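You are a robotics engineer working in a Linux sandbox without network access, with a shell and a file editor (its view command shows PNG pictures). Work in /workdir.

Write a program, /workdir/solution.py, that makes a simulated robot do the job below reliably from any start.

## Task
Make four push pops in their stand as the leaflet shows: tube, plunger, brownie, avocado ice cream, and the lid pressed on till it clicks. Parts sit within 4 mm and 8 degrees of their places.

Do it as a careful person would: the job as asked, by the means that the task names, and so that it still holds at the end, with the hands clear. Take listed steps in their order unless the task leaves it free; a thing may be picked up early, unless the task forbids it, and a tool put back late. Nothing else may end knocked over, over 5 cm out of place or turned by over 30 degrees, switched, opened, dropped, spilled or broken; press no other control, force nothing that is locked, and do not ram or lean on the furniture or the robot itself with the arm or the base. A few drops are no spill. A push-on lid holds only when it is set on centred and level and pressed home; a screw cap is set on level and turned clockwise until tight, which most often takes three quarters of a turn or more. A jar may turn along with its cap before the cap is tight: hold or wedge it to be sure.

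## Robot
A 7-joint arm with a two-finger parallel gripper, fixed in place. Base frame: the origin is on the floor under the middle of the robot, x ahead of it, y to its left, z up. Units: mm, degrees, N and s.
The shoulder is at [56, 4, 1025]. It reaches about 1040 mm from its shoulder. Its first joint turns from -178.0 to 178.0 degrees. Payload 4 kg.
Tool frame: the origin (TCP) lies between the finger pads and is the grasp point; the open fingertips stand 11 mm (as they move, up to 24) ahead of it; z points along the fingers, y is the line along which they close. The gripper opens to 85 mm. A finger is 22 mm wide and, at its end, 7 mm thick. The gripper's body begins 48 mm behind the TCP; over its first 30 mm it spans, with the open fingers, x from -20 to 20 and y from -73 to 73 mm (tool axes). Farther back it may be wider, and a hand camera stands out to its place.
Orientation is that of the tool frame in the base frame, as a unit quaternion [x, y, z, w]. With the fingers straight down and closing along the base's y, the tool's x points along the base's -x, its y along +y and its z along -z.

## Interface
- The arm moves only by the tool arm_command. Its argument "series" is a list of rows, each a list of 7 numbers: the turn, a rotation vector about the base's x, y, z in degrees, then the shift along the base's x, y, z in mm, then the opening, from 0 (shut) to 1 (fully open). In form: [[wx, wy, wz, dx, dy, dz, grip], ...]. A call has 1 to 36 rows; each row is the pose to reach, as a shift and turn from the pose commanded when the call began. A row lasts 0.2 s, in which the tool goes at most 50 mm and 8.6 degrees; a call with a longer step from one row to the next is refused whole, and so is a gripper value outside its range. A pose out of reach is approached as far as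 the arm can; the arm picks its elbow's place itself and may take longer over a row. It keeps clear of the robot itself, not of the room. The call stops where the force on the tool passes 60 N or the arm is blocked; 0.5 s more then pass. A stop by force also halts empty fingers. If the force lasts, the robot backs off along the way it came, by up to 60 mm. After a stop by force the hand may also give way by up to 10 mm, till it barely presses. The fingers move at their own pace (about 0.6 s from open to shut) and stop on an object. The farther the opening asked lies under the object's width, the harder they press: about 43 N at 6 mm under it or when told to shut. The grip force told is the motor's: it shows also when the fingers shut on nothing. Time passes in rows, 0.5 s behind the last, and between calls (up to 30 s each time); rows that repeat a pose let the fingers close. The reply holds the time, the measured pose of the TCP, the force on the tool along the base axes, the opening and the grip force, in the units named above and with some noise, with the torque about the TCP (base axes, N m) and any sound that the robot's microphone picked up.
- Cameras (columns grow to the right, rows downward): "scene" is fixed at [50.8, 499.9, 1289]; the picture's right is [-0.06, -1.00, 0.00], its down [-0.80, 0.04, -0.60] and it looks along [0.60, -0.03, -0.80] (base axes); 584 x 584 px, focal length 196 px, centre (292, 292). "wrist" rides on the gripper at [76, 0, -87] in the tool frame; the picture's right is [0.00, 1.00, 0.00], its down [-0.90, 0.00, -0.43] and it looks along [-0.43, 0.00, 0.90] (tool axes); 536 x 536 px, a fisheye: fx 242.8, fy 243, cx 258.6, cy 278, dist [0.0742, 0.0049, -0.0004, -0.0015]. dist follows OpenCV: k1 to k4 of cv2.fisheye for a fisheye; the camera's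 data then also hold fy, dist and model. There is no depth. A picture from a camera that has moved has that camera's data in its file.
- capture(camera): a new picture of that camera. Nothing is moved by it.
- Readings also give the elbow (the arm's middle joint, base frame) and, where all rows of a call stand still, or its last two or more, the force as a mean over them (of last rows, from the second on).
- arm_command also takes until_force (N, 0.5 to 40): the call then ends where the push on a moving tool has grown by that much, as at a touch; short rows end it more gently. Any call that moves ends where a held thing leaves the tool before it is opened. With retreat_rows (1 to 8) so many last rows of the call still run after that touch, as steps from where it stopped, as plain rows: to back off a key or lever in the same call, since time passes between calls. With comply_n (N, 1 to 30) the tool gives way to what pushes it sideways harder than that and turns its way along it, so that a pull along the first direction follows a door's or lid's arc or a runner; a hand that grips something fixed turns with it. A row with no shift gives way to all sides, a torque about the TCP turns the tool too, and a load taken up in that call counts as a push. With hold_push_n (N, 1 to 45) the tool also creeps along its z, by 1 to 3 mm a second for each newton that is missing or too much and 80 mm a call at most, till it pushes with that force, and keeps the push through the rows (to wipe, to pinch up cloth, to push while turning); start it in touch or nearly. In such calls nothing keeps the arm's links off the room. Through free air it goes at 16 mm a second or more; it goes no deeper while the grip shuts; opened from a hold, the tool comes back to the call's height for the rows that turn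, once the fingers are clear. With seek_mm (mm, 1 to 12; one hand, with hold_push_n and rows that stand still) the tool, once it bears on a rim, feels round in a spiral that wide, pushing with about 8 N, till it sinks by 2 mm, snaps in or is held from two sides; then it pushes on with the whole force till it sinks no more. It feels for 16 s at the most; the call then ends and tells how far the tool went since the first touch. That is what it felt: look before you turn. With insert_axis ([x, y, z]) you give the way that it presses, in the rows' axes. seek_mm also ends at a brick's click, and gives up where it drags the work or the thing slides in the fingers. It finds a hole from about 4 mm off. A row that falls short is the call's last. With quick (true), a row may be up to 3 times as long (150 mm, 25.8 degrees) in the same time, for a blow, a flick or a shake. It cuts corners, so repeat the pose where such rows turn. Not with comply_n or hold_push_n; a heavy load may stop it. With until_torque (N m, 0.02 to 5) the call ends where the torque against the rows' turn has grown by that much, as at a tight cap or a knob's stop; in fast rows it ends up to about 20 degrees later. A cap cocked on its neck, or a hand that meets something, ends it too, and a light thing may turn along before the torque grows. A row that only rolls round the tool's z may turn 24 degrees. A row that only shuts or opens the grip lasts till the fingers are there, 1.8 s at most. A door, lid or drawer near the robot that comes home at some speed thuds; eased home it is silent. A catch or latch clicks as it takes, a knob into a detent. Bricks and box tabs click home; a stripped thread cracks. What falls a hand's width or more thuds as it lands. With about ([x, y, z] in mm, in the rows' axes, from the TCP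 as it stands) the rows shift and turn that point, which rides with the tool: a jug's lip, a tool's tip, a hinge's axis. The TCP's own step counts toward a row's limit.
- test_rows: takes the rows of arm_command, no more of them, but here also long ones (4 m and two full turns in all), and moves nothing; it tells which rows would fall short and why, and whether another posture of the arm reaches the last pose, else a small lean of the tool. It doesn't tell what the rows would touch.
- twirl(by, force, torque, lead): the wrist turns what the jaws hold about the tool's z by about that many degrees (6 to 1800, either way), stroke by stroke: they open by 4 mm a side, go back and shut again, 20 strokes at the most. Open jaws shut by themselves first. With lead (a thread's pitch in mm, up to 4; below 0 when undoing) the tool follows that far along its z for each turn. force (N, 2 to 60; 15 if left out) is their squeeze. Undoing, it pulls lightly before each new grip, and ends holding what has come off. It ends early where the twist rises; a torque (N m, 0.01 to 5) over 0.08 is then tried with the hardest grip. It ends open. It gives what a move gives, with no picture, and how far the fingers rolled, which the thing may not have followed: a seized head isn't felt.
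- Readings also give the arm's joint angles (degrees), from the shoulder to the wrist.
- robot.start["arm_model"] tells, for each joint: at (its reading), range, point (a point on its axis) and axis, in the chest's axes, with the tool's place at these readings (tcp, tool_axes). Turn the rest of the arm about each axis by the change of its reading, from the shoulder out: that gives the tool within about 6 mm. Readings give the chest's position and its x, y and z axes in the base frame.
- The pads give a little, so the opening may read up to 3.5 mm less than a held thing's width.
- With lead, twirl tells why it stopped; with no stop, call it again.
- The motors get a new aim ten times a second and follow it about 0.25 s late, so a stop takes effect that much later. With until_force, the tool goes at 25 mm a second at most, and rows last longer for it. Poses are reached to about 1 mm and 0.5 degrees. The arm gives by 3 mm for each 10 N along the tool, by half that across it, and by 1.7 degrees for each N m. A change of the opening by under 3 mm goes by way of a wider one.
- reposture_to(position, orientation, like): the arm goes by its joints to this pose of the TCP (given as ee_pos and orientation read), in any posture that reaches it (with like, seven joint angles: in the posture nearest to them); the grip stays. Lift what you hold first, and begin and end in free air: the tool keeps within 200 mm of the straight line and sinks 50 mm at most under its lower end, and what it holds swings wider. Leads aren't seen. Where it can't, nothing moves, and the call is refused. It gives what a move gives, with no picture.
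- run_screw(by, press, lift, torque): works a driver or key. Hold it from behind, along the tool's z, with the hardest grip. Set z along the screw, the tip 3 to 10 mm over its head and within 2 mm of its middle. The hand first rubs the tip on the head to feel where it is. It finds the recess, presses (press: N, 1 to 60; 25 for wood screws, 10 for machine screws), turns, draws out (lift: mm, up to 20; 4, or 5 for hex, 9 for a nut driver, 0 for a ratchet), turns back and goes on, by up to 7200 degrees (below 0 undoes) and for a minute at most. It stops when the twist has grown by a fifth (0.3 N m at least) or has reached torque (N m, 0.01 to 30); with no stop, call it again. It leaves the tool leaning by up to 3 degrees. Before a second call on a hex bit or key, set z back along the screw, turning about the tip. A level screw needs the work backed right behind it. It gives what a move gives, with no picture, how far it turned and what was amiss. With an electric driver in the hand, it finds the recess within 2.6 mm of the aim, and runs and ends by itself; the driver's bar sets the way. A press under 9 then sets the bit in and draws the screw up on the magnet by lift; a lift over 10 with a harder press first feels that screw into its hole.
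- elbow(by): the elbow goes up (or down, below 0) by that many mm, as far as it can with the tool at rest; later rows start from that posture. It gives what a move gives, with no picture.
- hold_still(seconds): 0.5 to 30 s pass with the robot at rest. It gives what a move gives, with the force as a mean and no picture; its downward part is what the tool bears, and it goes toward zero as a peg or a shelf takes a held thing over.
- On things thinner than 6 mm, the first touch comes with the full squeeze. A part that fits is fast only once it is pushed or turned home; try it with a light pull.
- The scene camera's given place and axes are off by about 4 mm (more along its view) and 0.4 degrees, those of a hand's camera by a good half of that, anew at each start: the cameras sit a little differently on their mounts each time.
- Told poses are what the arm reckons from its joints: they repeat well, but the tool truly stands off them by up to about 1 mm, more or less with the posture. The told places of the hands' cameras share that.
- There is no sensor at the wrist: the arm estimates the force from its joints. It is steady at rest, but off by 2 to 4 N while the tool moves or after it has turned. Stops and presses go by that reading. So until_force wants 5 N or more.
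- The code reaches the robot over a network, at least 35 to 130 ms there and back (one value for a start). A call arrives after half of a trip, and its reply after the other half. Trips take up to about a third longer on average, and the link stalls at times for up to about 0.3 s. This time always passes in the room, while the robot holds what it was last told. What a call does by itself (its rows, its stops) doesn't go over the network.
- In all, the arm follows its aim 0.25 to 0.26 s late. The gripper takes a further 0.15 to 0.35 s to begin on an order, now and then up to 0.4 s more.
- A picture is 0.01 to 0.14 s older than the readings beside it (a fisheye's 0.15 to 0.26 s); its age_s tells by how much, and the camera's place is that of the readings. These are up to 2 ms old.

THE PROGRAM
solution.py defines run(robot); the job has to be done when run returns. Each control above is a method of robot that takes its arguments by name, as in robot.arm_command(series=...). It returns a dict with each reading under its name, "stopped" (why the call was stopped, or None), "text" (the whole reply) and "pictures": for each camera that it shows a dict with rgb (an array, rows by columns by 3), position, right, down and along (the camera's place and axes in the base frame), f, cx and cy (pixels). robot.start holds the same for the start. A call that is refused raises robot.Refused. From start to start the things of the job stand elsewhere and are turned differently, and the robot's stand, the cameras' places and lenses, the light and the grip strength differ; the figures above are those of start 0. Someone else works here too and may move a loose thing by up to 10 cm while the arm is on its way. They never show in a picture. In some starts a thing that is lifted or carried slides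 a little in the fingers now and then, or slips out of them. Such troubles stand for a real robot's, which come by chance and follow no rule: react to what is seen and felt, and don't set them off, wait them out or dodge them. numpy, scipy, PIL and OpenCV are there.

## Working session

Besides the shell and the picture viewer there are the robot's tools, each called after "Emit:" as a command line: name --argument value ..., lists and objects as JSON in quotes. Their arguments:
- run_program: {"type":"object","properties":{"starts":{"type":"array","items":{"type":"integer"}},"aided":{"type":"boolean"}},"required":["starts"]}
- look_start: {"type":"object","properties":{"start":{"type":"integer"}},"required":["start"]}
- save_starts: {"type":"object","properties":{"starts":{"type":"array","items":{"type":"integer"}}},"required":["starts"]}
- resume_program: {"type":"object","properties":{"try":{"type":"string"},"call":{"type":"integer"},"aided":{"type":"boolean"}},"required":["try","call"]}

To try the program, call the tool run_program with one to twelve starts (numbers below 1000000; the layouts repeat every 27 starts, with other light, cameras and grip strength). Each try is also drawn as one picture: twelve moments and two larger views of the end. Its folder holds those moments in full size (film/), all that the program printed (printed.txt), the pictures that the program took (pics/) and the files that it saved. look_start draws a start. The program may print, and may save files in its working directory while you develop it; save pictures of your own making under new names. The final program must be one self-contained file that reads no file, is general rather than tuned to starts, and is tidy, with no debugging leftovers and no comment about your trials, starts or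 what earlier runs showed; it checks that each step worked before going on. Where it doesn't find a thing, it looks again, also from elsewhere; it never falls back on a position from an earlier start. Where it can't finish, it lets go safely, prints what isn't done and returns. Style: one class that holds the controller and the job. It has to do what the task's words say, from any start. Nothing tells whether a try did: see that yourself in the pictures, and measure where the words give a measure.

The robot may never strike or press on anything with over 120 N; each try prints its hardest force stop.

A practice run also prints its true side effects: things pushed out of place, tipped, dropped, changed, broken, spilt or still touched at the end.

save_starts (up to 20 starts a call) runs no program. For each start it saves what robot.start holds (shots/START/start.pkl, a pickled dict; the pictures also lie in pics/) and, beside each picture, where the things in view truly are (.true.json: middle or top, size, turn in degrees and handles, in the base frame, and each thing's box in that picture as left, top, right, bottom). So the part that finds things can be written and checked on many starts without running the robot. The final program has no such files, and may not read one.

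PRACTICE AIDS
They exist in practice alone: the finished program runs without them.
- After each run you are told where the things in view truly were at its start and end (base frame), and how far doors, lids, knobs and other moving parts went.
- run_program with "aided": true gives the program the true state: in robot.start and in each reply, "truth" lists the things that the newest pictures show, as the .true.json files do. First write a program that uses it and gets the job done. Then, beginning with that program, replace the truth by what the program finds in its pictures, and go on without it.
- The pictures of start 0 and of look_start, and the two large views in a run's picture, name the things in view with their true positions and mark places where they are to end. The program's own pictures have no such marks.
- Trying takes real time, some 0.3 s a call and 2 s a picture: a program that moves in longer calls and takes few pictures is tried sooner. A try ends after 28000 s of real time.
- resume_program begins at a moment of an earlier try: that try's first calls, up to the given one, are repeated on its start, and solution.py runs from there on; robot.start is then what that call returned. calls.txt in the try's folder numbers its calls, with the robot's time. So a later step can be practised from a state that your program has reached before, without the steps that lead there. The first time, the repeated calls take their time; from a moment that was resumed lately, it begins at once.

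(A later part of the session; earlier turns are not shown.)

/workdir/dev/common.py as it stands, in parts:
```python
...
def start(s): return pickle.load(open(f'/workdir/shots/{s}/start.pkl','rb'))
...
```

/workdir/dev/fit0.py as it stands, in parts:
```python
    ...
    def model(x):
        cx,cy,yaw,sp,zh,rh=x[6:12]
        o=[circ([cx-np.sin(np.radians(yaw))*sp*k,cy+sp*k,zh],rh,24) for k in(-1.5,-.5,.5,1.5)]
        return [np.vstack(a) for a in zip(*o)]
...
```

```bash
cd /workdir; mkdir -p src
cat > src/00_head.py <<'E'
"""Assembles four push pops in their stand: tubes, plungers, brownies, ice cream, lids."""
from types import SimpleNamespace as Record

import cv2
import numpy as np
from scipy.optimize import least_squares
from scipy.spatial.transform import Rotation

UP = np.array([0.0, 0.0, 1.0])
TABLE = 740.0
TRAVEL = 1005.0
WRIST = 309.5


def unit(v):
    return v / (np.linalg.norm(v, axis=-1, keepdims=True) + 1e-12)


def heading(degrees):
    """The level unit vector at this angle from the base's x."""
    a = np.radians(degrees)
    return np.stack([np.cos(a), np.sin(a), np.zeros_like(a)], -1)


def bearing(v):
    return np.degrees(np.arctan2(v[..., 1], v[..., 0]))


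def wrap(degrees):
    return (degrees + 180.0) % 360.0 - 180.0


def turn(vector):
    """The matrix of a rotation vector given in degrees."""
    return Rotation.from_rotvec(vector, degrees=True).as_matrix()


def turn_between(start, end):
    return Rotation.from_matrix(end @ start.T).as_rotvec(degrees=True)


def swing(a, b):
    """The rotation vector, in degrees, of the shortest turn from direction a to b."""
    normal = np.cross(a, b)
    return unit(normal) * np.degrees(np.arctan2(np.linalg.norm(normal), a @ b))


def fingers_down(yaw):
    """Tool axes with the fingers straight down and the camera toward this bearing."""
    return np.column_stack([heading(yaw), heading(yaw - 90.0), -UP])


def tool_yaw(axes):
    """The bearing of the camera once the tool is swung upright."""
    return bearing(turn(swing(axes[:, 2], -UP)) @ axes[:, 0])


E
cat > dev/collect.py <<'E'
class P:
    def __init__(self, robot):
        self.robot = robot
        self.model = robot.start["arm_model"]
        self.chest = np.array(robot.start["chest position"], float)
        self.base = self.chest + np.array(self.model["point"][0]) * [1, 1, 0]
        self.opening = 85.0
        self.read(robot.start)
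        self.aim = (self.pos, self.axes)
    def read(self, reply):
        self.reply = reply
        self.pos = np.array(reply["ee_pos"], float)
        self.axes = Rotation.from_quat(reply["orientation"]).as_matrix()
        self.joints = np.array(reply["joint angles"], float)
        if reply['stopped'] or 'reach' in reply['text'] or 'leant' in reply['text']: print(reply['text'])
    def follow(self, poses):
        for first in range(0, len(poses), 36):
            chunk = poses[first:first + 36]
            rows = [[*turn_between(self.aim[1], axes), *(pos - self.aim[0]), self.opening / 85] for pos, axes in chunk]
            self.read(self.robot.arm_command(series=np.array(rows).tolist()))
            self.aim = chunk[-1]
    def cross(self, pos, yaw):
        p0, y0 = self.aim[0], tool_yaw(self.aim[1])
        a0, a1 = bearing(p0 - self.base), bearing(pos - self.base)
        r0 = self.joints[6] + wrap(y0 - a0 - self.joints[6]); r1 = np.clip(wrap(yaw - a1), -165, 165)
        dy = r1 - r0 + wrap(a1 - a0)
        n = int(max(np.linalg.norm(pos - p0) / 45, abs(dy) / 8)) + 1
        self.follow([(p0 + (pos - p0) * k / n, fingers_down(y0 + dy * k / n)) for k in range(1, n + 1)])
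        if abs(self.joints[2]) > 15:
            j = self.joints[2]; self.read(self.robot.elbow(by=200)); self.log.append((round(j), round(self.joints[2])))
    def go(self):
        import pickle
        self.log = []
        T = self.robot.start['truth']
        st = [t for t in T if 'stand' in t['name']][0]
        c = np.array(st['centre'][:2] + [0.]); a = st['yaw'] + 90
        if heading(a) @ c < 0: a += 180
        W = lambda u, v, z: c + u * heading(a) + v * heading(a + 90) + z * UP
        p0 = self.pos; p1 = W(-70, 0, 1080)
        da = wrap(bearing(p1 - self.base) - bearing(p0 - self.base)); y0 = tool_yaw(self.axes)
        n = int(max(np.linalg.norm(p1 - p0) / 45, abs(da) / 8)) + 1
        self.follow([(p0 + (p1 - p0) * k / n, fingers_down(y0 + da * k / n)) for k in range(1, n + 1)])
        if self.joints[1] < 0 or abs(self.joints[2]) > 45:
            az = bearing(p1 - self.base); rel = np.clip(self.joints[6], -140, 140); q = self.joints
            self.read(self.robot.reposture_to(position=p1.tolist(), orientation=Rotation.from_matrix(fingers_down(az + rel)).as_quat().tolist(), like=[float(az), 15, 0, 85, 0, 80, float(rel)]))
            self.aim = (self.pos, self.axes); print(q.round(), self.joints.round())
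        truth = {}
        for u, v, z, yaw in [(-70, 0, 1080, 0), (0, -76, 950, 90), (20, 290, 1005, 20), (20, 100, 1005, 0), (20, -100, 1005, 0), (30, -260, 1005, -10), (-110, -230, 1005, -120), (-130, -40, 1005, -140), (-150, 150, 1005, -110), (-150, 350, 1005, -95), (0, 76, 950, -90)]:
            self.cross(W(u, v, z), a + yaw)
            self.robot.hold_still(seconds=0.5)
            r = self.robot.capture(camera='wrist')
            for t in r['truth'] + T: truth[t['name'], tuple(t['centre'])] = t
        pickle.dump(list(truth.values()), open('truth.pkl', 'wb'))
        print(len(truth), self.log, (self.pos - self.aim[0]).round(1))
def run(robot):
    P(robot).go()
E
cat src/00_head.py dev/collect.py > solution.py
```

```text
(no output)
```

Emit:
run_program --starts '[0,13,22,23,15,6,1,2,3,4,5,8]' --aided true

```text
start 0: the program ran to its end; ended at 53 s after 40 calls; force stops 0; side effects: none; picture: runs/008_start0/film.png
truly, at the start (base frame, mm): push pop stand middle [414.0, 414.0, 786.0], turned -45.0 degrees; push pop tube middle [109.0, 424.0, 777.0], turned 165.0 degrees; plunger middle [181.0, 492.0, 753.0], turned -7.0 degrees; brownie round middle [582.0, 32.0, 751.0], turned 164.0 degrees; avocado ice cream round middle [528.0, -17.0, 755.0], turned -22.0 degrees; push pop tube middle [324.0, 373.0, 777.0], turned 133.0 degrees; plunger middle [440.0, 527.0, 752.0], turned -30.0 degrees; brownie round middle [428.0, 269.0, 751.0], turned 154.0 degrees; avocado ice cream round middle [639.0, 90.0, 755.0], turned 28.0 degrees; push pop tube middle [266.0, 581.0, 777.0], turned 158.0 degrees; plunger middle [264.0, 213.0, 745.0], turned 119.0 degrees; brownie round middle [478.0, 153.0, 755.0], turned 107.0 degrees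; avocado ice cream round middle [628.0, 228.0, 759.0], turned -37.0 degrees; push pop tube middle [367.0, 775.0, 777.0], turned 147.0 degrees; plunger middle [325.0, 166.0, 749.0], turned 137.0 degrees; brownie round middle [540.0, 187.0, 755.0], turned 29.0 degrees
truly, at the end (base frame, mm): push pop stand middle [414.0, 414.0, 786.0], turned -45.0 degrees; push pop tube middle [109.0, 424.0, 777.0], turned 165.0 degrees; plunger middle [181.0, 492.0, 753.0], turned -7.0 degrees; brownie round middle [582.0, 32.0, 751.0], turned 164.0 degrees; avocado ice cream round middle [528.0, -17.0, 755.0], turned -22.0 degrees; push pop tube middle [324.0, 373.0, 777.0], turned 133.0 degrees; plunger middle [440.0, 527.0, 752.0], turned -30.0 degrees; brownie round middle [428.0, 269.0, 751.0], turned 154.0 degrees; avocado ice cream round middle [639.0, 90.0, 755.0], turned 28.0 degrees; push pop tube middle [266.0, 581.0, 777.0], turned 158.0 degrees; plunger middle [264.0, 213.0, 745.0], turned 119.0 degrees; brownie round middle [478.0, 153.0, 755.0], turned 107.0 degrees; avocado ice cream round middle [628.0, 228.0, 759.0], turned -37.0 degrees; push pop tube middle [367.0, 775.0, 777.0], turned 147.0 degrees; plunger middle [325.0, 166.0, 749.0], turned 137.0 degrees; brownie round middle [540.0, 187.0, 755.0], turned 29.0 degrees
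[ -93.  -44.  -91.   70.  -46.  104. -136.] [  52.   22.    4.   72.   -1.   86. -134.]
t: 16.0
ee_pos: [364.7, 364.4, 1080.1]
orientation: [0.925, 0.381, 0.0, 0.002]
wrist_force: [-4.1, 2.3, -1.6]
torque: [-0.17, -0.44, -0.21]
width: 85.2
gripper_force: 0.1
joint angles: [36.6, 24.3, -22.0, 71.1, 9.0, 86.4, -12.5]
elbow: [201.1, 97.1, 1409.0]
out of reach, approached as far as the arm can: row 1
chest position: [-0.1, -0.0, 1024.8]
chest axes: [[1.0, 0.0, 0.0], [0.0, 1.0, 0.0], [0.0, 0.0, 1.0]]
t: 21.5
ee_pos: [467.4, 360.1, 950.4]
orientation: [0.383, 0.924, 0.0, 0.001]
wrist_force: [-3.5, 0.5, 0.7]
torque: [-0.11, -0.46, -0.12]
width: 85.2
gripper_force: 0.0
joint angles: [29.8, 38.0, -21.5, 72.9, 13.9, 71.6, 83.5]
elbow: [285.8, 123.2, 1357.9]
out of reach, approached as far as the arm can: row 1
chest position: [-0.1, -0.0, 1024.8]
chest axes: [[1.0, 0.0, 0.0], [0.0, 1.0, 0.0], [0.0, 0.0, 1.0]]
t: 38.2
ee_pos: [498.3, 173.1, 1005.2]
orientation: [0.793, -0.609, 0.002, 0.0]
wrist_force: [-2.0, 2.9, 0.3]
torque: [-0.33, -0.18, -0.2]
width: 85.2
gripper_force: 0.1
joint angles: [39.7, 25.1, 27.7, 84.2, -11.6, 73.5, -86.0]
elbow: [203.1, 110.9, 1404.8]
out of reach, approached as far as the arm can: row 1
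chest position: [-0.1, -0.0, 1024.8]
chest axes: [[1.0, 0.0, 0.0], [0.0, 1.0, 0.0], [0.0, 0.0, 1.0]]
t: 41.7
ee_pos: [349.8, 293.8, 1005.2]
orientation: [-0.678, 0.735, -0.001, -0.002]
wrist_force: [-0.6, 1.4, 1.4]
torque: [-0.09, 0.02, -0.22]
width: 85.2
gripper_force: 0.1
joint angles: [65.7, 17.3, 27.3, 95.2, -8.3, 69.8, -131.3]
elbow: [118.0, 113.9, 1426.0]
out of reach, approached as far as the arm can: row 1
chest position: [-0.1, -0.0, 1024.8]
chest axes: [[1.0, 0.0, 0.0], [0.0, 1.0, 0.0], [0.0, 0.0, 1.0]]
t: 45.4
ee_pos: [201.4, 413.7, 1005.3]
orientation: [0.844, -0.537, 0.0, -0.001]
wrist_force: [-2.7, 1.5, -0.3]
torque: [-0.09, -0.21, -0.25]
width: 85.2
gripper_force: 0.1
joint angles: [83.1, 19.7, 16.9, 90.7, -6.0, 70.4, -130.0]
elbow: [83.0, 141.8, 1420.0]
out of reach, approached as far as the arm can: row 1
chest position: [-0.1, -0.0, 1024.8]
chest axes: [[1.0, 0.0, 0.0], [0.0, 1.0, 0.0], [0.0, 0.0, 1.0]]
16 [(-22, -22), (-39, -22), (28, 28), (27, 27), (17, 17)] [-0.1 -0.2  0.4]

start 13: the program ran to its end; ended at 47 s after 40 calls; force stops 0; side effects: none; picture: runs/008_start13/film.png
truly, at the start (base frame, mm): push pop stand middle [402.0, 329.0, 786.0], turned -43.0 degrees; push pop tube middle [144.0, 343.0, 777.0], turned 89.0 degrees; plunger middle [227.0, 311.0, 780.0], turned -45.0 degrees; brownie round middle [617.0, 189.0, 755.0], turned -143.0 degrees; avocado ice cream round middle [441.0, -6.0, 755.0], turned 78.0 degrees; push pop tube middle [199.0, 422.0, 777.0], turned -46.0 degrees; plunger middle [434.0, 196.0, 753.0], turned -98.0 degrees; brownie round middle [244.0, 188.0, 751.0], turned 80.0 degrees; avocado ice cream round middle [609.0, 86.0, 759.0], turned 33.0 degrees; push pop tube middle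 [323.0, 560.0, 777.0], turned 56.0 degrees; plunger middle [316.0, 278.0, 752.0], turned 19.0 degrees; brownie round middle [756.0, 243.0, 751.0], turned -93.0 degrees; avocado ice cream round middle [536.0, 147.0, 759.0], turned 105.0 degrees; push pop tube middle [323.0, 675.0, 777.0], turned 71.0 degrees; plunger middle [368.0, 116.0, 752.0], turned -118.0 degrees; brownie round middle [513.0, 408.0, 751.0], turned 119.0 degrees
truly, at the end (base frame, mm): push pop stand middle [402.0, 329.0, 786.0], turned -43.0 degrees; push pop tube middle [144.0, 343.0, 777.0], turned 89.0 degrees; plunger middle [227.0, 311.0, 780.0], turned -45.0 degrees; brownie round middle [617.0, 189.0, 755.0], turned -143.0 degrees; avocado ice cream round middle [441.0, -6.0, 755.0], turned 78.0 degrees; push pop tube middle [199.0, 422.0, 777.0], turned -46.0 degrees; plunger middle [434.0, 196.0, 753.0], turned -98.0 degrees; brownie round middle [244.0, 188.0, 751.0], turned 80.0 degrees; avocado ice cream round middle [609.0, 86.0, 759.0], turned 33.0 degrees; push pop tube middle [323.0, 560.0, 777.0], turned 56.0 degrees; plunger middle [316.0, 278.0, 752.0], turned 19.0 degrees; brownie round middle [756.0, 243.0, 751.0], turned -93.0 degrees; avocado ice cream round middle [536.0, 147.0, 759.0], turned 105.0 degrees; push pop tube middle [323.0, 675.0, 777.0], turned 71.0 degrees; plunger middle [368.0, 116.0, 752.0], turned -118.0 degrees; brownie round middle [513.0, 408.0, 751.0], turned 119.0 degrees
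80.5]
orientation: [0.918, 0.396, 0.0, 0.001]
wrist_force: [4.5, 6.0, 3.6]
torque: [-0.84, 0.5, 0.23]
width: 85.3
gripper_force: 0.1
joint angles: [24.8, 14.5, -24.4, 84.7, 6.1, 82.0, -2.6]
elbow: [155.9, 37.9, 1433.1]
out of reach, approached as far as the arm can: row 1
chest position: [0.2, -0.1, 1024.8]
chest axes: [[1.0, 0.0, 0.0], [0.0, 1.0, 0.0], [0.0, 0.0, 1.0]]
t: 13.9
ee_pos: [457.8, 277.0, 950.2]
orientation: [0.367, 0.93, 0.0, -0.002]
wrist_force: [2.2, 2.7, 0.7]
torque: [-0.4, 0.27, -0.12]
width: 85.3
gripper_force: 0.0
joint angles: [22.7, 30.1, -18.7, 86.3, 10.0, 65.4, 93.6]
elbow: [255.0, 76.0, 1390.0]
out of reach, approached as far as the arm can: row 1
chest position: [0.2, -0.1, 1024.8]
chest axes: [[1.0, 0.0, 0.0], [0.0, 1.0, 0.0], [0.0, 0.0, 1.0]]
t: 26.5
ee_pos: [612.6, 173.1, 1005.3]
orientation: [0.948, 0.318, 0.0, 0.001]
wrist_force: [3.1, 4.5, 2.6]
torque: [-0.67, 0.25, 0.11]
width: 85.3
gripper_force: 0.0
joint angles: [25.2, 39.6, 17.3, 57.6, -10.9, 84.2, 26.6]
elbow: [307.1, 110.0, 1348.2]
out of reach, approached as far as the arm can: row 1
chest position: [0.2, -0.1, 1024.8]
chest axes: [[1.0, 0.0, 0.0], [0.0, 1.0, 0.0], [0.0, 0.0, 1.0]]
t: 32.4
ee_pos: [495.5, 91.4, 1004.8]
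orientation: [0.803, -0.596, 0.001, 0.0]
wrist_force: [3.2, 6.5, 3.8]
torque: [-1.06, 0.51, 0.13]
width: 85.3
gripper_force: 0.1
joint angles: [36.5, 22.4, 35.7, 89.8, -13.5, 72.0, -71.8]
elbow: [195.9, 92.0, 1411.9]
out of reach, approached as far as the arm can: row 1
chest position: [0.2, -0.1, 1024.8]
chest axes: [[1.0, 0.0, 0.0], [0.0, 1.0, 0.0], [0.0, 0.0, 1.0]]
t: 36.0
ee_pos: [342.6, 207.0, 1005.0]
orientation: [-0.688, 0.725, 0.001, 0.0]
wrist_force: [2.7, 3.8, 1.7]
torque: [-0.65, 0.26, 0.14]
width: 85.3
gripper_force: 0.1
joint angles: [64.5, 8.9, 33.3, 106.1, -5.5, 66.6, -122.3]
elbow: [95.1, 58.9, 1439.9]
out of reach, approached as far as the arm can: row 1
chest position: [0.2, -0.1, 1024.8]
chest axes: [[1.0, 0.0, 0.0], [0.0, 1.0, 0.0], [0.0, 0.0, 1.0]]
t: 39.8
ee_pos: [190.1, 321.4, 1004.6]
orientation: [0.853, -0.522, 0.001, 0.002]
wrist_force: [2.9, 4.1, 2.8]
torque: [-0.51, 0.44, 0.22]
width: 85.3
gripper_force: 0.0
joint angles: [82.0, 8.1, 16.4, 106.0, -2.5, 66.5, -127.8]
elbow: [74.2, 59.9, 1440.9]
out of reach, approached as far as the arm can: row 1
chest position: [0.2, -0.1, 1024.8]
chest axes: [[1.0, 0.0, 0.0], [0.0, 1.0, 0.0], [0.0, 0.0, 1.0]]
16 [(-24, -24), (-39, -19), (17, 17), (45, 36), (33, 33), (16, 16)] [0.7 0.3 0.1]

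start 22: the program ran to its end; ended at 57 s after 39 calls; force stops 0; side effects: none; picture: runs/008_start22/film.png
truly, at the start (base frame, mm): push pop stand middle [378.0, 378.0, 786.0], turned -45.0 degrees; push pop tube middle [69.0, 365.0, 777.0], turned -178.0 degrees; plunger middle [172.0, 389.0, 753.0], turned 110.0 degrees; brownie round middle [514.0, 156.0, 755.0], turned 100.0 degrees; avocado ice cream round middle [494.0, 42.0, 759.0], turned -45.0 degrees; push pop tube middle [389.0, 733.0, 777.0], turned -155.0 degrees; plunger middle [384.0, 521.0, 752.0], turned -61.0 degrees; brownie round middle [540.0, -13.0, 751.0], turned 37.0 degrees; avocado ice cream round middle [486.0, -43.0, 755.0], turned -128.0 degrees; push pop tube middle [191.0, 523.0, 777.0], turned -158.0 degrees; plunger middle [200.0, 230.0, 751.0], turned 162.0 degrees; brownie round middle [748.0, 253.0, 751.0], turned -138.0 degrees; avocado ice cream round middle [550.0, 364.0, 755.0], turned -140.0 degrees; push pop tube middle [285.0, 599.0, 777.0], turned 74.0 degrees; plunger middle [262.0, 191.0, 753.0], turned -134.0 degrees; brownie round middle [666.0, 107.0, 751.0], turned -27.0 degrees
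truly, at the end (base frame, mm): push pop stand middle [378.0, 378.0, 786.0], turned -45.0 degrees; push pop tube middle [69.0, 365.0, 777.0], turned -178.0 degrees; plunger middle [172.0, 389.0, 753.0], turned 110.0 degrees; brownie round middle [514.0, 156.0, 755.0], turned 100.0 degrees; avocado ice cream round middle [494.0, 42.0, 759.0], turned -45.0 degrees; push pop tube middle [389.0, 733.0, 777.0], turned -155.0 degrees; plunger middle [384.0, 521.0, 752.0], turned -61.0 degrees; brownie round middle [540.0, -13.0, 751.0], turned 37.0 degrees; avocado ice cream round middle [486.0, -43.0, 755.0], turned -128.0 degrees; push pop tube middle [191.0, 523.0, 777.0], turned -158.0 degrees; plunger middle [200.0, 230.0, 751.0], turned 162.0 degrees; avocado ice cream round middle [550.0, 364.0, 755.0], turned -140.0 degrees; push pop tube middle [285.0, 599.0, 777.0], turned 74.0 degrees; plunger middle [262.0, 191.0, 753.0], turned -134.0 degrees; brownie round middle [666.0, 107.0, 751.0], turned -27.0 degrees; avocado ice cream round middle [453.0, 115.0, 759.0], turned 46.0 degrees
t: 2.8
ee_pos: [336.7, 304.5, 1077.9]
orientation: [-0.436, 0.9, -0.001, 0.002]
wrist_force: [0.4, 1.1, -1.1]
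torque: [-0.24, 0.12, 0.2]
width: 85.3
gripper_force: 0.1
joint angles: [175.5, -33.4, 94.1, 86.3, 33.5, 90.8, 151.7]
elbow: [287.0, -5.8, 1379.0]
out of reach, approached as far as the arm can: row 9 (row 9: joint 1 at its end (1 is at the shoulder); short by 25.0 mm and 4.0 degrees)
joints allow a turn about the tool's z of: [330.0, -30.0]
chest position: [0.0, 0.2, 1024.7]
chest axes: [[1.0, 0.0, 0.0], [0.0, 1.0, 0.0], [0.0, 0.0, 1.0]]
[176. -33.  94.  86.  34.  91. 152.] [ 49.  16.  -2.  82.   1.  82. 140.]
t: 14.5
ee_pos: [328.7, 328.7, 1080.5]
orientation: [0.923, 0.386, 0.001, -0.002]
wrist_force: [-3.2, -4.1, -0.9]
torque: [0.62, -0.36, 0.02]
width: 85.3
gripper_force: 0.0
joint angles: [64.2, 15.5, 18.8, 82.5, -5.2, 82.7, -0.1]
elbow: [114.9, 100.0, 1429.9]
out of reach, approached as far as the arm can: row 1
chest position: [0.0, 0.2, 1024.7]
chest axes: [[1.0, 0.0, 0.0], [0.0, 1.0, 0.0], [0.0, 0.0, 1.0]]
t: 23.4
ee_pos: [187.0, 597.2, 1005.5]
orientation: [0.843, 0.538, -0.001, 0.0]
wrist_force: [-2.6, -4.1, -2.0]
torque: [0.58, -0.31, -0.06]
width: 85.3
gripper_force: 0.0
joint angles: [85.0, 45.2, 19.1, 47.1, -13.5, 89.5, -6.0]
elbow: [92.1, 297.9, 1319.9]
out of reach, approached as far as the arm can: row 1
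chest position: [0.0, 0.2, 1024.7]
chest axes: [[1.0, 0.0, 0.0], [0.0, 1.0, 0.0], [0.0, 0.0, 1.0]]
t: 28.6
ee_pos: [321.0, 463.4, 1005.5]
orientation: [0.923, 0.384, -0.001, -0.002]
wrist_force: [-2.3, -4.3, -1.1]
torque: [0.7, -0.27, -0.1]
width: 85.3
gripper_force: 0.0
joint angles: [64.0, 32.1, 6.5, 70.1, -3.7, 77.9, -12.5]
elbow: [163.0, 199.0, 1380.8]
out of reach, approached as far as the arm can: row 1
chest position: [0.0, 0.2, 1024.7]
chest axes: [[1.0, 0.0, 0.0], [0.0, 1.0, 0.0], [0.0, 0.0, 1.0]]
t: 41.4
ee_pos: [463.2, 137.2, 1005.4]
orientation: [0.794, -0.608, 0.0, -0.001]
wrist_force: [-0.9, -4.1, -1.1]
torque: [0.61, -0.05, -0.05]
width: 85.3
gripper_force: 0.0
joint angles: [33.1, 18.3, 19.8, 92.9, -6.6, 69.8, -87.0]
elbow: [176.1, 68.9, 1424.0]
out of reach, approached as far as the arm can: row 1
chest position: [0.0, 0.2, 1024.7]
chest axes: [[1.0, 0.0, 0.0], [0.0, 1.0, 0.0], [0.0, 0.0, 1.0]]
16 [(19, 19), (19, 19), (23, 6), (37, 20)] [ 0.5 -0.2  0.5]

start 23: the program ran to its end; ended at 52 s after 42 calls; force stops 0; side effects: none; picture: runs/008_start23/film.png
truly, at the start (base frame, mm): push pop stand middle [420.0, -184.0, 786.0], turned -89.0 degrees; push pop tube middle [224.0, -4.0, 777.0], turned 45.0 degrees; plunger middle [226.0, -94.0, 752.0], turned -75.0 degrees; brownie round middle [266.0, -500.0, 755.0], turned -154.0 degrees; avocado ice cream round middle [613.0, -477.0, 755.0], turned 53.0 degrees; push pop tube middle [311.0, -5.0, 777.0], turned -33.0 degrees; plunger middle [261.0, -239.0, 776.0], turned 47.0 degrees; brownie round middle [353.0, -444.0, 755.0], turned -90.0 degrees; avocado ice cream round middle [335.0, -590.0, 755.0], turned 162.0 degrees; push pop tube middle [413.0, 35.0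, 777.0], turned -80.0 degrees; plunger middle [520.0, -349.0, 752.0], turned -91.0 degrees; brownie round middle [525.0, -263.0, 751.0], turned -107.0 degrees; avocado ice cream round middle [242.0, -589.0, 755.0], turned -97.0 degrees; push pop tube middle [519.0, -8.0, 777.0], turned -100.0 degrees; plunger middle [326.0, -325.0, 753.0], turned -5.0 degrees; brownie round middle [501.0, -444.0, 755.0], turned -90.0 degrees
truly, at the end (base frame, mm): push pop stand middle [420.0, -184.0, 786.0], turned -89.0 degrees; push pop tube middle [224.0, -4.0, 777.0], turned 45.0 degrees; plunger middle [226.0, -94.0, 752.0], turned -75.0 degrees; brownie round middle [266.0, -500.0, 755.0], turned -154.0 degrees; push pop tube middle [311.0, -5.0, 777.0], turned -33.0 degrees; plunger middle [261.0, -239.0, 776.0], turned 47.0 degrees; brownie round middle [353.0, -444.0, 755.0], turned -90.0 degrees; avocado ice cream round middle [335.0, -590.0, 755.0], turned 162.0 degrees; push pop tube middle [413.0, 35.0, 777.0], turned -80.0 degrees; plunger middle [520.0, -349.0, 752.0], turned -91.0 degrees; brownie round middle [525.0, -263.0, 751.0], turned -107.0 degrees; avocado ice cream round middle [242.0, -589.0, 755.0], turned -97.0 degrees; push pop tube middle [519.0, -8.0, 777.0], turned -100.0 degrees; plunger middle [326.0, -325.0, 753.0], turned -5.0 degrees; brownie round middle [501.0, -444.0, 755.0], turned -90.0 degrees; push pop lid middle [240.0, 83.0, 749.0], turned -78.0 degrees
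_force: [-2.1, -3.4, -3.1]
torque: [0.22, -0.47, -0.41]
width: 85.1
gripper_force: 0.1
joint angles: [12.0, 14.0, 31.0, 100.0, -7.5, 68.1, 22.2]
elbow: [164.2, 15.9, 1432.2]
out of reach, approached as far as the arm can: row 1
chest position: [0.0, 0.1, 1024.8]
chest axes: [[1.0, 0.0, 0.0], [0.0, 1.0, 0.0], [0.0, 0.0, 1.0]]
t: 26.1
ee_pos: [441.4, -283.9, 1004.8]
orientation: [1.0, 0.01, 0.0, 0.001]
wrist_force: [-1.7, -2.7, -3.0]
torque: [0.11, -0.5, -0.31]
width: 85.1
gripper_force: 0.1
joint angles: [-23.2, 25.0, 20.7, 83.3, -8.9, 73.2, 45.8]
elbow: [223.2, -76.1, 1405.0]
out of reach, approached as far as the arm can: row 1
chest position: [0.0, 0.1, 1024.8]
chest axes: [[1.0, 0.0, 0.0], [0.0, 1.0, 0.0], [0.0, 0.0, 1.0]]
t: 29.8
ee_pos: [454.5, -443.5, 1004.8]
orientation: [0.997, -0.078, -0.002, -0.001]
wrist_force: [-1.9, -3.5, -2.6]
torque: [0.27, -0.48, -0.15]
width: 85.1
gripper_force: 0.0
joint angles: [-39.2, 42.6, 22.2, 52.9, -14.7, 87.1, 47.8]
elbow: [277.9, -185.2, 1333.1]
out of reach, approached as far as the arm can: row 1
chest position: [0.0, 0.1, 1024.8]
chest axes: [[1.0, 0.0, 0.0], [0.0, 1.0, 0.0], [0.0, 0.0, 1.0]]
t: 35.9
ee_pos: [313.7, -416.0, 1005.1]
orientation: [-0.508, 0.861, 0.002, 0.0]
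wrist_force: [-1.0, -1.9, -1.6]
torque: [0.12, -0.4, -0.24]
width: 85.1
gripper_force: 0.0
joint angles: [-41.7, 27.4, 27.3, 80.5, -12.6, 75.3, -49.3]
elbow: [203.0, -135.1, 1397.1]
out of reach, approached as far as the arm can: row 1
chest position: [0.0, 0.1, 1024.8]
chest axes: [[1.0, 0.0, 0.0], [0.0, 1.0, 0.0], [0.0, 0.0, 1.0]]
t: 39.9
ee_pos: [290.3, -226.6, 1004.8]
orientation: [-0.349, 0.937, 0.0, 0.0]
wrist_force: [-1.7, -1.4, -1.4]
torque: [0.1, -0.32, -0.16]
width: 85.1
gripper_force: 0.1
joint angles: [-18.7, 4.8, 28.5, 110.1, -2.5, 65.8, -91.0]
elbow: [94.0, -18.1, 1444.2]
out of reach, approached as far as the arm can: row 1
chest position: [0.0, 0.1, 1024.8]
chest axes: [[1.0, 0.0, 0.0], [0.0, 1.0, 0.0], [0.0, 0.0, 1.0]]
t: 47.0
ee_pos: [264.1, 162.1, 1004.8]
orientation: [-0.682, 0.731, 0.0, -0.001]
wrist_force: [-2.1, -1.4, -2.3]
torque: [-0.09, -0.48, -0.28]
width: 85.1
gripper_force: 0.1
joint angles: [14.1, -3.1, -22.4, 117.3, -1.4, 65.6, -129.9]
elbow: [37.0, -12.1, 1445.0]
out of reach, approached as far as the arm can: row 1
chest position: [0.0, 0.1, 1024.8]
chest axes: [[1.0, 0.0, 0.0], [0.0, 1.0, 0.0], [0.0, 0.0, 1.0]]
16 [(27, 27), (68, 41), (49, 31), (33, 21), (22, 22), (49, 27), (28, 28), (-22, -22)] [0.5 0.5 0.2]

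start 15: the program ran to its end; ended at 50 s after 41 calls; force stops 0; side effects: none; picture: runs/008_start15/film.png
truly, at the start (base frame, mm): push pop stand middle [269.0, 475.0, 786.0], turned -43.0 degrees; push pop tube middle [-16.0, 508.0, 777.0], turned -120.0 degrees; plunger middle [262.0, 360.0, 752.0], turned 12.0 degrees; brownie round middle [228.0, 216.0, 751.0], turned -126.0 degrees; avocado ice cream round middle [613.0, 515.0, 755.0], turned 35.0 degrees; push pop tube middle [50.0, 545.0, 777.0], turned -48.0 degrees; plunger middle [131.0, 320.0, 753.0], turned -133.0 degrees; brownie round middle [537.0, 203.0, 751.0], turned 27.0 degrees; avocado ice cream round middle [180.0, 262.0, 755.0], turned 137.0 degrees; push pop tube middle [124.0, 641.0, 777.0], turned -52.0 degrees; plunger middle [165.0, 412.0, 776.0], turned 92.0 degrees; brownie round middle [397.0, 270.0, 755.0], turned 28.0 degrees; avocado ice cream round middle [381.0, 161.0, 759.0], turned -69.0 degrees; push pop tube middle [324.0, 562.0, 777.0], turned 154.0 degrees; plunger middle [54.0, 365.0, 749.0], turned 133.0 degrees; brownie round middle [642.0, 401.0, 751.0], turned -40.0 degrees
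truly, at the end (base frame, mm): push pop stand middle [269.0, 475.0, 786.0], turned -43.0 degrees; push pop tube middle [-16.0, 508.0, 777.0], turned -120.0 degrees; plunger middle [262.0, 360.0, 752.0], turned 12.0 degrees; brownie round middle [228.0, 216.0, 751.0], turned -126.0 degrees; avocado ice cream round middle [613.0, 515.0, 755.0], turned 35.0 degrees; push pop tube middle [50.0, 545.0, 777.0], turned -48.0 degrees; plunger middle [131.0, 320.0, 753.0], turned -133.0 degrees; brownie round middle [537.0, 203.0, 751.0], turned 27.0 degrees; avocado ice cream round middle [180.0, 262.0, 755.0], turned 137.0 degrees; push pop tube middle [124.0, 641.0, 777.0], turned -52.0 degrees; plunger middle [165.0, 412.0, 776.0], turned 92.0 degrees; brownie round middle [397.0, 270.0, 755.0], turned 28.0 degrees; avocado ice cream round middle [381.0, 161.0, 759.0], turned -69.0 degrees; push pop tube middle [324.0, 562.0, 777.0], turned 154.0 degrees; plunger middle [54.0, 365.0, 749.0], turned 133.0 degrees; brownie round middle [642.0, 401.0, 751.0], turned -40.0 degrees
: [-3.5, 1.0, -1.8]
torque: [-0.38, -0.42, -0.22]
width: 85.2
gripper_force: 0.1
joint angles: [88.6, 65.7, 22.5, 2.3, -22.4, 111.9, -18.4]
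elbow: [75.0, 384.0, 1196.0]
out of reach, approached as far as the arm can: row 1
chest position: [-0.1, -0.0, 1024.7]
chest axes: [[1.0, 0.0, 0.0], [0.0, 1.0, 0.0], [0.0, 0.0, 1.0]]
t: 20.2
ee_pos: [218.7, 547.4, 1002.8]
orientation: [0.909, 0.418, -0.001, -0.002]
wrist_force: [-4.4, 1.6, -2.6]
torque: [-0.56, -0.55, -0.43]
width: 85.2
gripper_force: 0.1
joint angles: [82.2, 38.2, 18.0, 60.8, -11.3, 82.4, -17.0]
elbow: [101.0, 258.9, 1354.0]
out of reach, approached as far as the arm can: row 1
chest position: [-0.1, -0.0, 1024.7]
chest axes: [[1.0, 0.0, 0.0], [0.0, 1.0, 0.0], [0.0, 0.0, 1.0]]
t: 24.1
ee_pos: [364.7, 411.6, 1003.1]
orientation: [0.909, 0.418, -0.001, -0.002]
wrist_force: [-3.9, 3.3, -3.1]
torque: [-0.75, -0.43, -0.23]
width: 85.2
gripper_force: 0.0
joint angles: [64.1, 29.9, 18.4, 75.4, -9.5, 76.1, 3.7]
elbow: [156.8, 188.1, 1389.2]
out of reach, approached as far as the arm can: row 1
chest position: [-0.1, -0.0, 1024.7]
chest axes: [[1.0, 0.0, 0.0], [0.0, 1.0, 0.0], [0.0, 0.0, 1.0]]
t: 27.6
ee_pos: [488.7, 309.2, 1002.6]
orientation: [0.941, 0.339, 0.001, 0.0]
wrist_force: [-3.9, 2.0, -2.5]
torque: [-0.59, -0.43, -0.23]
width: 85.2
gripper_force: 0.0
joint angles: [48.4, 32.5, 22.7, 71.7, -12.3, 78.0, 13.4]
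elbow: [216.1, 167.1, 1378.0]
out of reach, approached as far as the arm can: row 1
chest position: [-0.1, -0.0, 1024.7]
chest axes: [[1.0, 0.0, 0.0], [0.0, 1.0, 0.0], [0.0, 0.0, 1.0]]
t: 33.6
ee_pos: [371.3, 228.2, 1002.3]
orientation: [0.817, -0.577, 0.0, 0.001]
wrist_force: [-5.0, 2.1, -2.0]
torque: [-0.56, -0.58, -0.24]
width: 85.2
gripper_force: 0.1
joint angles: [64.8, 14.6, 36.4, 100.5, -9.2, 68.1, -96.2]
elbow: [112.9, 95.9, 1430.9]
out of reach, approached as far as the arm can: row 1
chest position: [-0.1, -0.0, 1024.7]
chest axes: [[1.0, 0.0, 0.0], [0.0, 1.0, 0.0], [0.0, 0.0, 1.0]]
t: 38.2
ee_pos: [219.4, 342.3, 1002.7]
orientation: [-0.703, 0.711, -0.003, -0.001]
wrist_force: [-3.0, 1.7, -2.7]
torque: [-0.51, -0.36, -0.2]
width: 85.2
gripper_force: 0.1
joint angles: [83.3, 12.4, 22.4, 101.5, -4.7, 67.2, -150.1]
elbow: [76.9, 91.1, 1435.0]
out of reach, approached as far as the arm can: row 1
chest position: [-0.1, -0.0, 1024.7]
chest axes: [[1.0, 0.0, 0.0], [0.0, 1.0, 0.0], [0.0, 0.0, 1.0]]
16 [(27, 27), (22, 22), (28, 18), (18, 18), (23, 23), (50, 36), (22, 22)] [  8.5 -10.2  -1.7]

start 6: the program ran to its end; ended at 55 s after 41 calls; force stops 0; side effects: none; picture: runs/008_start6/film.png
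truly, at the start (base frame, mm): push pop stand middle [574.0, 421.0, 786.0], turned 139.0 degrees; push pop tube middle [286.0, 291.0, 777.0], turned 148.0 degrees; plunger middle [521.0, 225.0, 752.0], turned -136.0 degrees; brownie round middle [872.0, 308.0, 751.0], turned 50.0 degrees; avocado ice cream round middle [838.0, 125.0, 755.0], turned 10.0 degrees; push pop tube middle [414.0, 436.0, 777.0], turned 142.0 degrees; plunger middle [198.0, 378.0, 751.0], turned 140.0 degrees; brownie round middle [564.0, 285.0, 751.0], turned 67.0 degrees; avocado ice cream round middle [653.0, 61.0, 759.0], turned -156.0 degrees; push pop tube middle [480.0, 339.0, 777.0], turned 0.0 degrees; plunger middle [366.0, 247.0, 752.0], turned 27.0 degrees; brownie round middle [656.0, 181.0, 755.0], turned 18.0 degrees; avocado ice cream round middle [594.0, 124.0, 759.0], turned -32.0 degrees; push pop tube middle [376.0, 598.0, 777.0], turned 178.0 degrees; plunger middle [462.0, 161.0, 753.0], turned 35.0 degrees; brownie round middle [764.0, 206.0, 755.0], turned -136.0 degrees
truly, at the end (base frame, mm): push pop stand middle [574.0, 421.0, 786.0], turned 139.0 degrees; push pop tube middle [286.0, 291.0, 777.0], turned 148.0 degrees; plunger middle [521.0, 225.0, 752.0], turned -136.0 degrees; brownie round middle [872.0, 308.0, 751.0], turned 50.0 degrees; avocado ice cream round middle [838.0, 125.0, 755.0], turned 10.0 degrees; push pop tube middle [414.0, 436.0, 777.0], turned 142.0 degrees; plunger middle [198.0, 378.0, 751.0], turned 140.0 degrees; brownie round middle [564.0, 285.0, 751.0], turned 67.0 degrees; avocado ice cream round middle [653.0, 61.0, 759.0], turned -156.0 degrees; push pop tube middle [480.0, 339.0, 777.0], turned 0.0 degrees; plunger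 middle [366.0, 247.0, 752.0], turned 27.0 degrees; brownie round middle [656.0, 181.0, 755.0], turned 18.0 degrees; avocado ice cream round middle [594.0, 124.0, 759.0], turned -32.0 degrees; push pop tube middle [376.0, 598.0, 777.0], turned 178.0 degrees; plunger middle [462.0, 161.0, 753.0], turned 35.0 degrees; brownie round middle [764.0, 206.0, 755.0], turned -136.0 degrees
t by 31.0 mm and 0.0 degrees)
joints allow a turn about the tool's z of: [200.0, -150.0]
chest position: [-0.1, -0.0, 1024.8]
chest axes: [[1.0, 0.0, 0.0], [0.0, 1.0, 0.0], [0.0, 0.0, 1.0]]
t: 29.6
ee_pos: [613.1, 403.7, 995.5]
orientation: [0.871, 0.491, 0.008, 0.0]
wrist_force: [-3.5, -0.5, 4.9]
torque: [-0.2, -0.93, -0.14]
width: 85.1
gripper_force: 0.1
joint angles: [37.0, 66.4, 49.4, 1.5, -48.8, 111.6, 23.1]
elbow: [373.9, 227.0, 1189.0]
out of reach, approached as far as the arm can: row 1
chest position: [-0.1, -0.0, 1024.8]
chest axes: [[1.0, 0.0, 0.0], [0.0, 1.0, 0.0], [0.0, 0.0, 1.0]]
t: 32.4
ee_pos: [621.2, 396.1, 995.1]
orientation: [0.873, 0.487, 0.012, 0.0]
wrist_force: [-3.6, -0.9, 4.8]
torque: [-0.05, -0.89, -0.16]
width: 85.1
gripper_force: 0.0
joint angles: [36.2, 66.4, 51.6, 1.8, -50.9, 111.2, 23.6]
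elbow: [377.1, 222.9, 1188.8]
out of reach, approached as far as the arm can: row 1 (row 1: joint 4 at its end (1 is at the shoulder); short by 29.0 mm and 2.0 degrees)
joints allow a turn about the tool's z of: [200.0, -150.0]
chest position: [-0.1, -0.0, 1024.8]
chest axes: [[1.0, 0.0, 0.0], [0.0, 1.0, 0.0], [0.0, 0.0, 1.0]]
t: 33.2
ee_pos: [621.1, 396.2, 995.0]
orientation: [0.873, 0.487, 0.011, 0.0]
wrist_force: [-3.6, -0.7, 4.8]
torque: [-0.09, -0.95, -0.2]
width: 85.1
gripper_force: 0.0
joint angles: [36.2, 66.4, 51.6, 1.8, -50.9, 111.2, 23.6]
elbow: [377.1, 222.9, 1188.8]
out of reach, approached as far as the arm can: row 1
chest position: [-0.1, -0.0, 1024.8]
chest axes: [[1.0, 0.0, 0.0], [0.0, 1.0, 0.0], [0.0, 0.0, 1.0]]
t: 40.2
ee_pos: [506.7, 310.0, 995.1]
orientation: [0.899, -0.438, 0.007, 0.007]
wrist_force: [-3.9, -1.9, 2.1]
torque: [0.15, -1.14, -0.2]
width: 85.1
gripper_force: 0.1
joint angles: [51.7, 36.3, 31.3, 68.6, -17.0, 79.9, -74.4]
elbow: [220.9, 193.0, 1362.0]
out of reach, approached as far as the arm can: row 1
chest position: [-0.1, -0.0, 1024.8]
chest axes: [[1.0, 0.0, 0.0], [0.0, 1.0, 0.0], [0.0, 0.0, 1.0]]
t: 44.1
ee_pos: [349.7, 419.6, 995.4]
orientation: [0.809, -0.588, 0.005, 0.009]
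wrist_force: [-1.5, -1.5, 1.6]
torque: [0.05, -0.88, -0.09]
width: 85.1
gripper_force: 0.0
joint angles: [68.9, 31.0, 22.7, 75.7, -11.1, 76.6, -118.4]
elbow: [143.9, 202.0, 1384.0]
out of reach, approached as far as the arm can: row 1
chest position: [-0.1, -0.0, 1024.8]
chest axes: [[1.0, 0.0, 0.0], [0.0, 1.0, 0.0], [0.0, 0.0, 1.0]]
16 [(-20, 4), (56, 56), (56, 29), (50, 49), (52, 52), (78, 31), (35, 23)] [-169.1  123.9   -9.4]

start 1: the program ran to its end; ended at 48 s after 39 calls; force stops 0; side effects: none; picture: runs/008_start1/film.png
truly, at the start (base frame, mm): push pop stand middle [414.0, -414.0, 786.0], turned -135.0 degrees; push pop tube middle [441.0, -106.0, 777.0], turned -139.0 degrees; plunger middle [450.0, -231.0, 753.0], turned -167.0 degrees; brownie round middle [131.0, -476.0, 755.0], turned -135.0 degrees; avocado ice cream round middle [47.0, -460.0, 755.0], turned -44.0 degrees; push pop tube middle [502.0, -159.0, 777.0], turned -135.0 degrees; plunger middle [308.0, -403.0, 752.0], turned -153.0 degrees; brownie round middle [211.0, -542.0, 755.0], turned 154.0 degrees; avocado ice cream round middle [132.0, -613.0, 759.0], turned -155.0 degrees; push pop tube middle [570.0, -253.0, 777.0], turned -92.0 degrees; plunger middle [318.0, -205.0, 752.0], turned -57.0 degrees; brownie round middle [419.0, -542.0, 751.0], turned -137.0 degrees; avocado ice cream round middle [248.0, -702.0, 759.0], turned -139.0 degrees; push pop tube middle [620.0, -330.0, 777.0], turned 139.0 degrees; plunger middle [167.0, -344.0, 752.0], turned -56.0 degrees; brownie round middle [28.0, -605.0, 751.0], turned 83.0 degrees
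truly, at the end (base frame, mm): push pop stand middle [414.0, -414.0, 786.0], turned -135.0 degrees; push pop tube middle [441.0, -106.0, 777.0], turned -139.0 degrees; plunger middle [450.0, -231.0, 753.0], turned -167.0 degrees; brownie round middle [131.0, -476.0, 755.0], turned -135.0 degrees; avocado ice cream round middle [47.0, -460.0, 755.0], turned -44.0 degrees; push pop tube middle [502.0, -159.0, 777.0], turned -135.0 degrees; plunger middle [308.0, -403.0, 752.0], turned -153.0 degrees; brownie round middle [211.0, -542.0, 755.0], turned 154.0 degrees; avocado ice cream round middle [132.0, -613.0, 759.0], turned -155.0 degrees; push pop tube middle [570.0, -253.0, 777.0], turned -92.0 degrees; plunger middle [318.0, -205.0, 752.0], turned -57.0 degrees; brownie round middle [419.0, -542.0, 751.0], turned -137.0 degrees; avocado ice cream round middle [248.0, -702.0, 759.0], turned -139.0 degrees; push pop tube middle [620.0, -330.0, 777.0], turned 139.0 degrees; plunger middle [167.0, -344.0, 752.0], turned -56.0 degrees; brownie round middle [28.0, -605.0, 751.0], turned 83.0 degrees
t: 6.4
ee_pos: [364.7, -364.0, 1079.7]
orientation: [0.924, -0.383, 0.0, -0.001]
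wrist_force: [-3.6, -0.4, 0.9]
torque: [0.09, -0.58, -0.24]
width: 85.2
gripper_force: 0.2
joint angles: [-58.7, 23.4, -13.6, 71.4, 5.3, 85.9, 0.8]
elbow: [140.9, -143.9, 1412.1]
out of reach, approached as far as the arm can: row 1
chest position: [0.0, 0.0, 1025.0]
chest axes: [[1.0, 0.0, 0.0], [0.0, 1.0, 0.0], [0.0, 0.0, 1.0]]
t: 11.8
ee_pos: [360.5, -467.4, 950.4]
orientation: [0.925, 0.381, -0.001, -0.001]
wrist_force: [-3.4, -0.7, 0.7]
torque: [0.1, -0.81, -0.35]
width: 85.2
gripper_force: 0.1
joint angles: [-69.2, 40.0, -23.0, 69.7, 15.3, 73.4, 91.5]
elbow: [150.2, -253.0, 1349.0]
out of reach, approached as far as the arm can: row 1
chest position: [0.0, 0.0, 1025.0]
chest axes: [[1.0, 0.0, 0.0], [0.0, 1.0, 0.0], [0.0, 0.0, 1.0]]
t: 32.5
ee_pos: [173.1, -498.9, 1005.0]
orientation: [-0.131, 0.991, -0.001, 0.0]
wrist_force: [0.3, -0.3, -0.5]
torque: [0.07, 0.04, -0.14]
width: 85.2
gripper_force: 0.1
joint angles: [-62.0, 30.4, 26.2, 75.6, -13.3, 77.0, -77.0]
elbow: [155.9, -192.8, 1386.0]
out of reach, approached as far as the arm can: row 1
chest position: [0.0, 0.0, 1025.0]
chest axes: [[1.0, 0.0, 0.0], [0.0, 1.0, 0.0], [0.0, 0.0, 1.0]]
t: 36.3
ee_pos: [293.6, -350.1, 1005.3]
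orientation: [0.044, 0.999, 0.0, 0.001]
wrist_force: [1.1, 0.0, -0.7]
torque: [0.03, 0.14, 0.03]
width: 85.2
gripper_force: 0.0
joint angles: [-36.6, 18.2, 26.9, 94.0, -8.8, 69.9, -119.7]
elbow: [164.0, -85.0, 1424.1]
out of reach, approached as far as the arm can: row 1
chest position: [0.0, 0.0, 1025.0]
chest axes: [[1.0, 0.0, 0.0], [0.0, 1.0, 0.0], [0.0, 0.0, 1.0]]
t: 40.0
ee_pos: [414.0, -201.6, 1005.3]
orientation: [-0.215, 0.977, -0.001, -0.001]
wrist_force: [-0.4, -0.6, -0.4]
torque: [0.05, -0.43, -0.07]
width: 85.2
gripper_force: 0.0
joint angles: [-17.6, 15.8, 15.9, 96.1, -4.5, 68.7, -120.7]
elbow: [169.1, -39.9, 1428.9]
out of reach, approached as far as the arm can: row 1
chest position: [0.0, 0.0, 1025.0]
chest axes: [[1.0, 0.0, 0.0], [0.0, 1.0, 0.0], [0.0, 0.0, 1.0]]
17 [(-27, -14), (-29, -23), (26, 26), (27, 27), (16, 16)] [-0.9 -1.2 -0.2]

start 2: the program ran to its end; ended at 50 s after 43 calls; force stops 0; side effects: none; picture: runs/008_start2/film.png
truly, at the start (base frame, mm): push pop stand middle [485.0, -50.0, 786.0], turned -90.0 degrees; push pop tube middle [279.0, 131.0, 777.0], turned -8.0 degrees; plunger middle [365.0, 97.0, 753.0], turned 72.0 degrees; brownie round middle [323.0, -450.0, 751.0], turned -16.0 degrees; avocado ice cream round middle [298.0, -299.0, 759.0], turned 7.0 degrees; push pop tube middle [375.0, 188.0, 777.0], turned -98.0 degrees; plunger middle [391.0, -25.0, 752.0], turned 113.0 degrees; brownie round middle [372.0, -320.0, 755.0], turned 81.0 degrees; avocado ice cream round middle [623.0, -345.0, 755.0], turned 81.0 degrees; push pop tube middle [651.0, 217.0, 777.0], turned -16.0 degrees; plunger middle [568.0, -49.0, 752.0], turned 106.0 degrees; brownie round middle [594.0, -130.0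, 751.0], turned 85.0 degrees; avocado ice cream round middle [530.0, -288.0, 759.0], turned 7.0 degrees; push pop tube middle [572.0, 190.0, 777.0], turned -95.0 degrees; plunger middle [292.0, -147.0, 770.0], turned 115.0 degrees; brownie round middle [447.0, -428.0, 751.0], turned 156.0 degrees
truly, at the end (base frame, mm): push pop stand middle [485.0, -50.0, 786.0], turned -90.0 degrees; push pop tube middle [279.0, 131.0, 777.0], turned -8.0 degrees; plunger middle [365.0, 97.0, 753.0], turned 72.0 degrees; brownie round middle [323.0, -450.0, 751.0], turned -16.0 degrees; avocado ice cream round middle [298.0, -299.0, 759.0], turned 7.0 degrees; push pop tube middle [375.0, 188.0, 777.0], turned -98.0 degrees; plunger middle [391.0, -25.0, 752.0], turned 113.0 degrees; brownie round middle [372.0, -320.0, 755.0], turned 81.0 degrees; avocado ice cream round middle [623.0, -345.0, 755.0], turned 81.0 degrees; push pop tube middle [651.0, 217.0, 777.0], turned -16.0 degrees; plunger middle [568.0, -49.0, 752.0], turned 106.0 degrees; brownie round middle [594.0, -130.0, 751.0], turned 85.0 degrees; avocado ice cream round middle [530.0, -288.0, 759.0], turned 7.0 degrees; push pop tube middle [572.0, 190.0, 777.0], turned -95.0 degrees; plunger middle [292.0, -147.0, 770.0], turned 115.0 degrees; brownie round middle [447.0, -428.0, 751.0], turned 156.0 degrees
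-1.7, -2.9, -3.7]
torque: [0.33, -0.72, -1.01]
width: 85.3
gripper_force: 0.1
joint angles: [-6.3, 24.2, 18.7, 84.3, -8.0, 73.0, 26.0]
elbow: [233.0, -25.0, 1408.0]
out of reach, approached as far as the arm can: row 1
chest position: [0.0, -0.1, 1024.6]
chest axes: [[1.0, 0.0, 0.0], [0.0, 1.0, 0.0], [0.0, 0.0, 1.0]]
t: 27.1
ee_pos: [515.2, -309.4, 1005.1]
orientation: [0.996, -0.085, -0.002, 0.0]
wrist_force: [-1.5, -3.5, -1.8]
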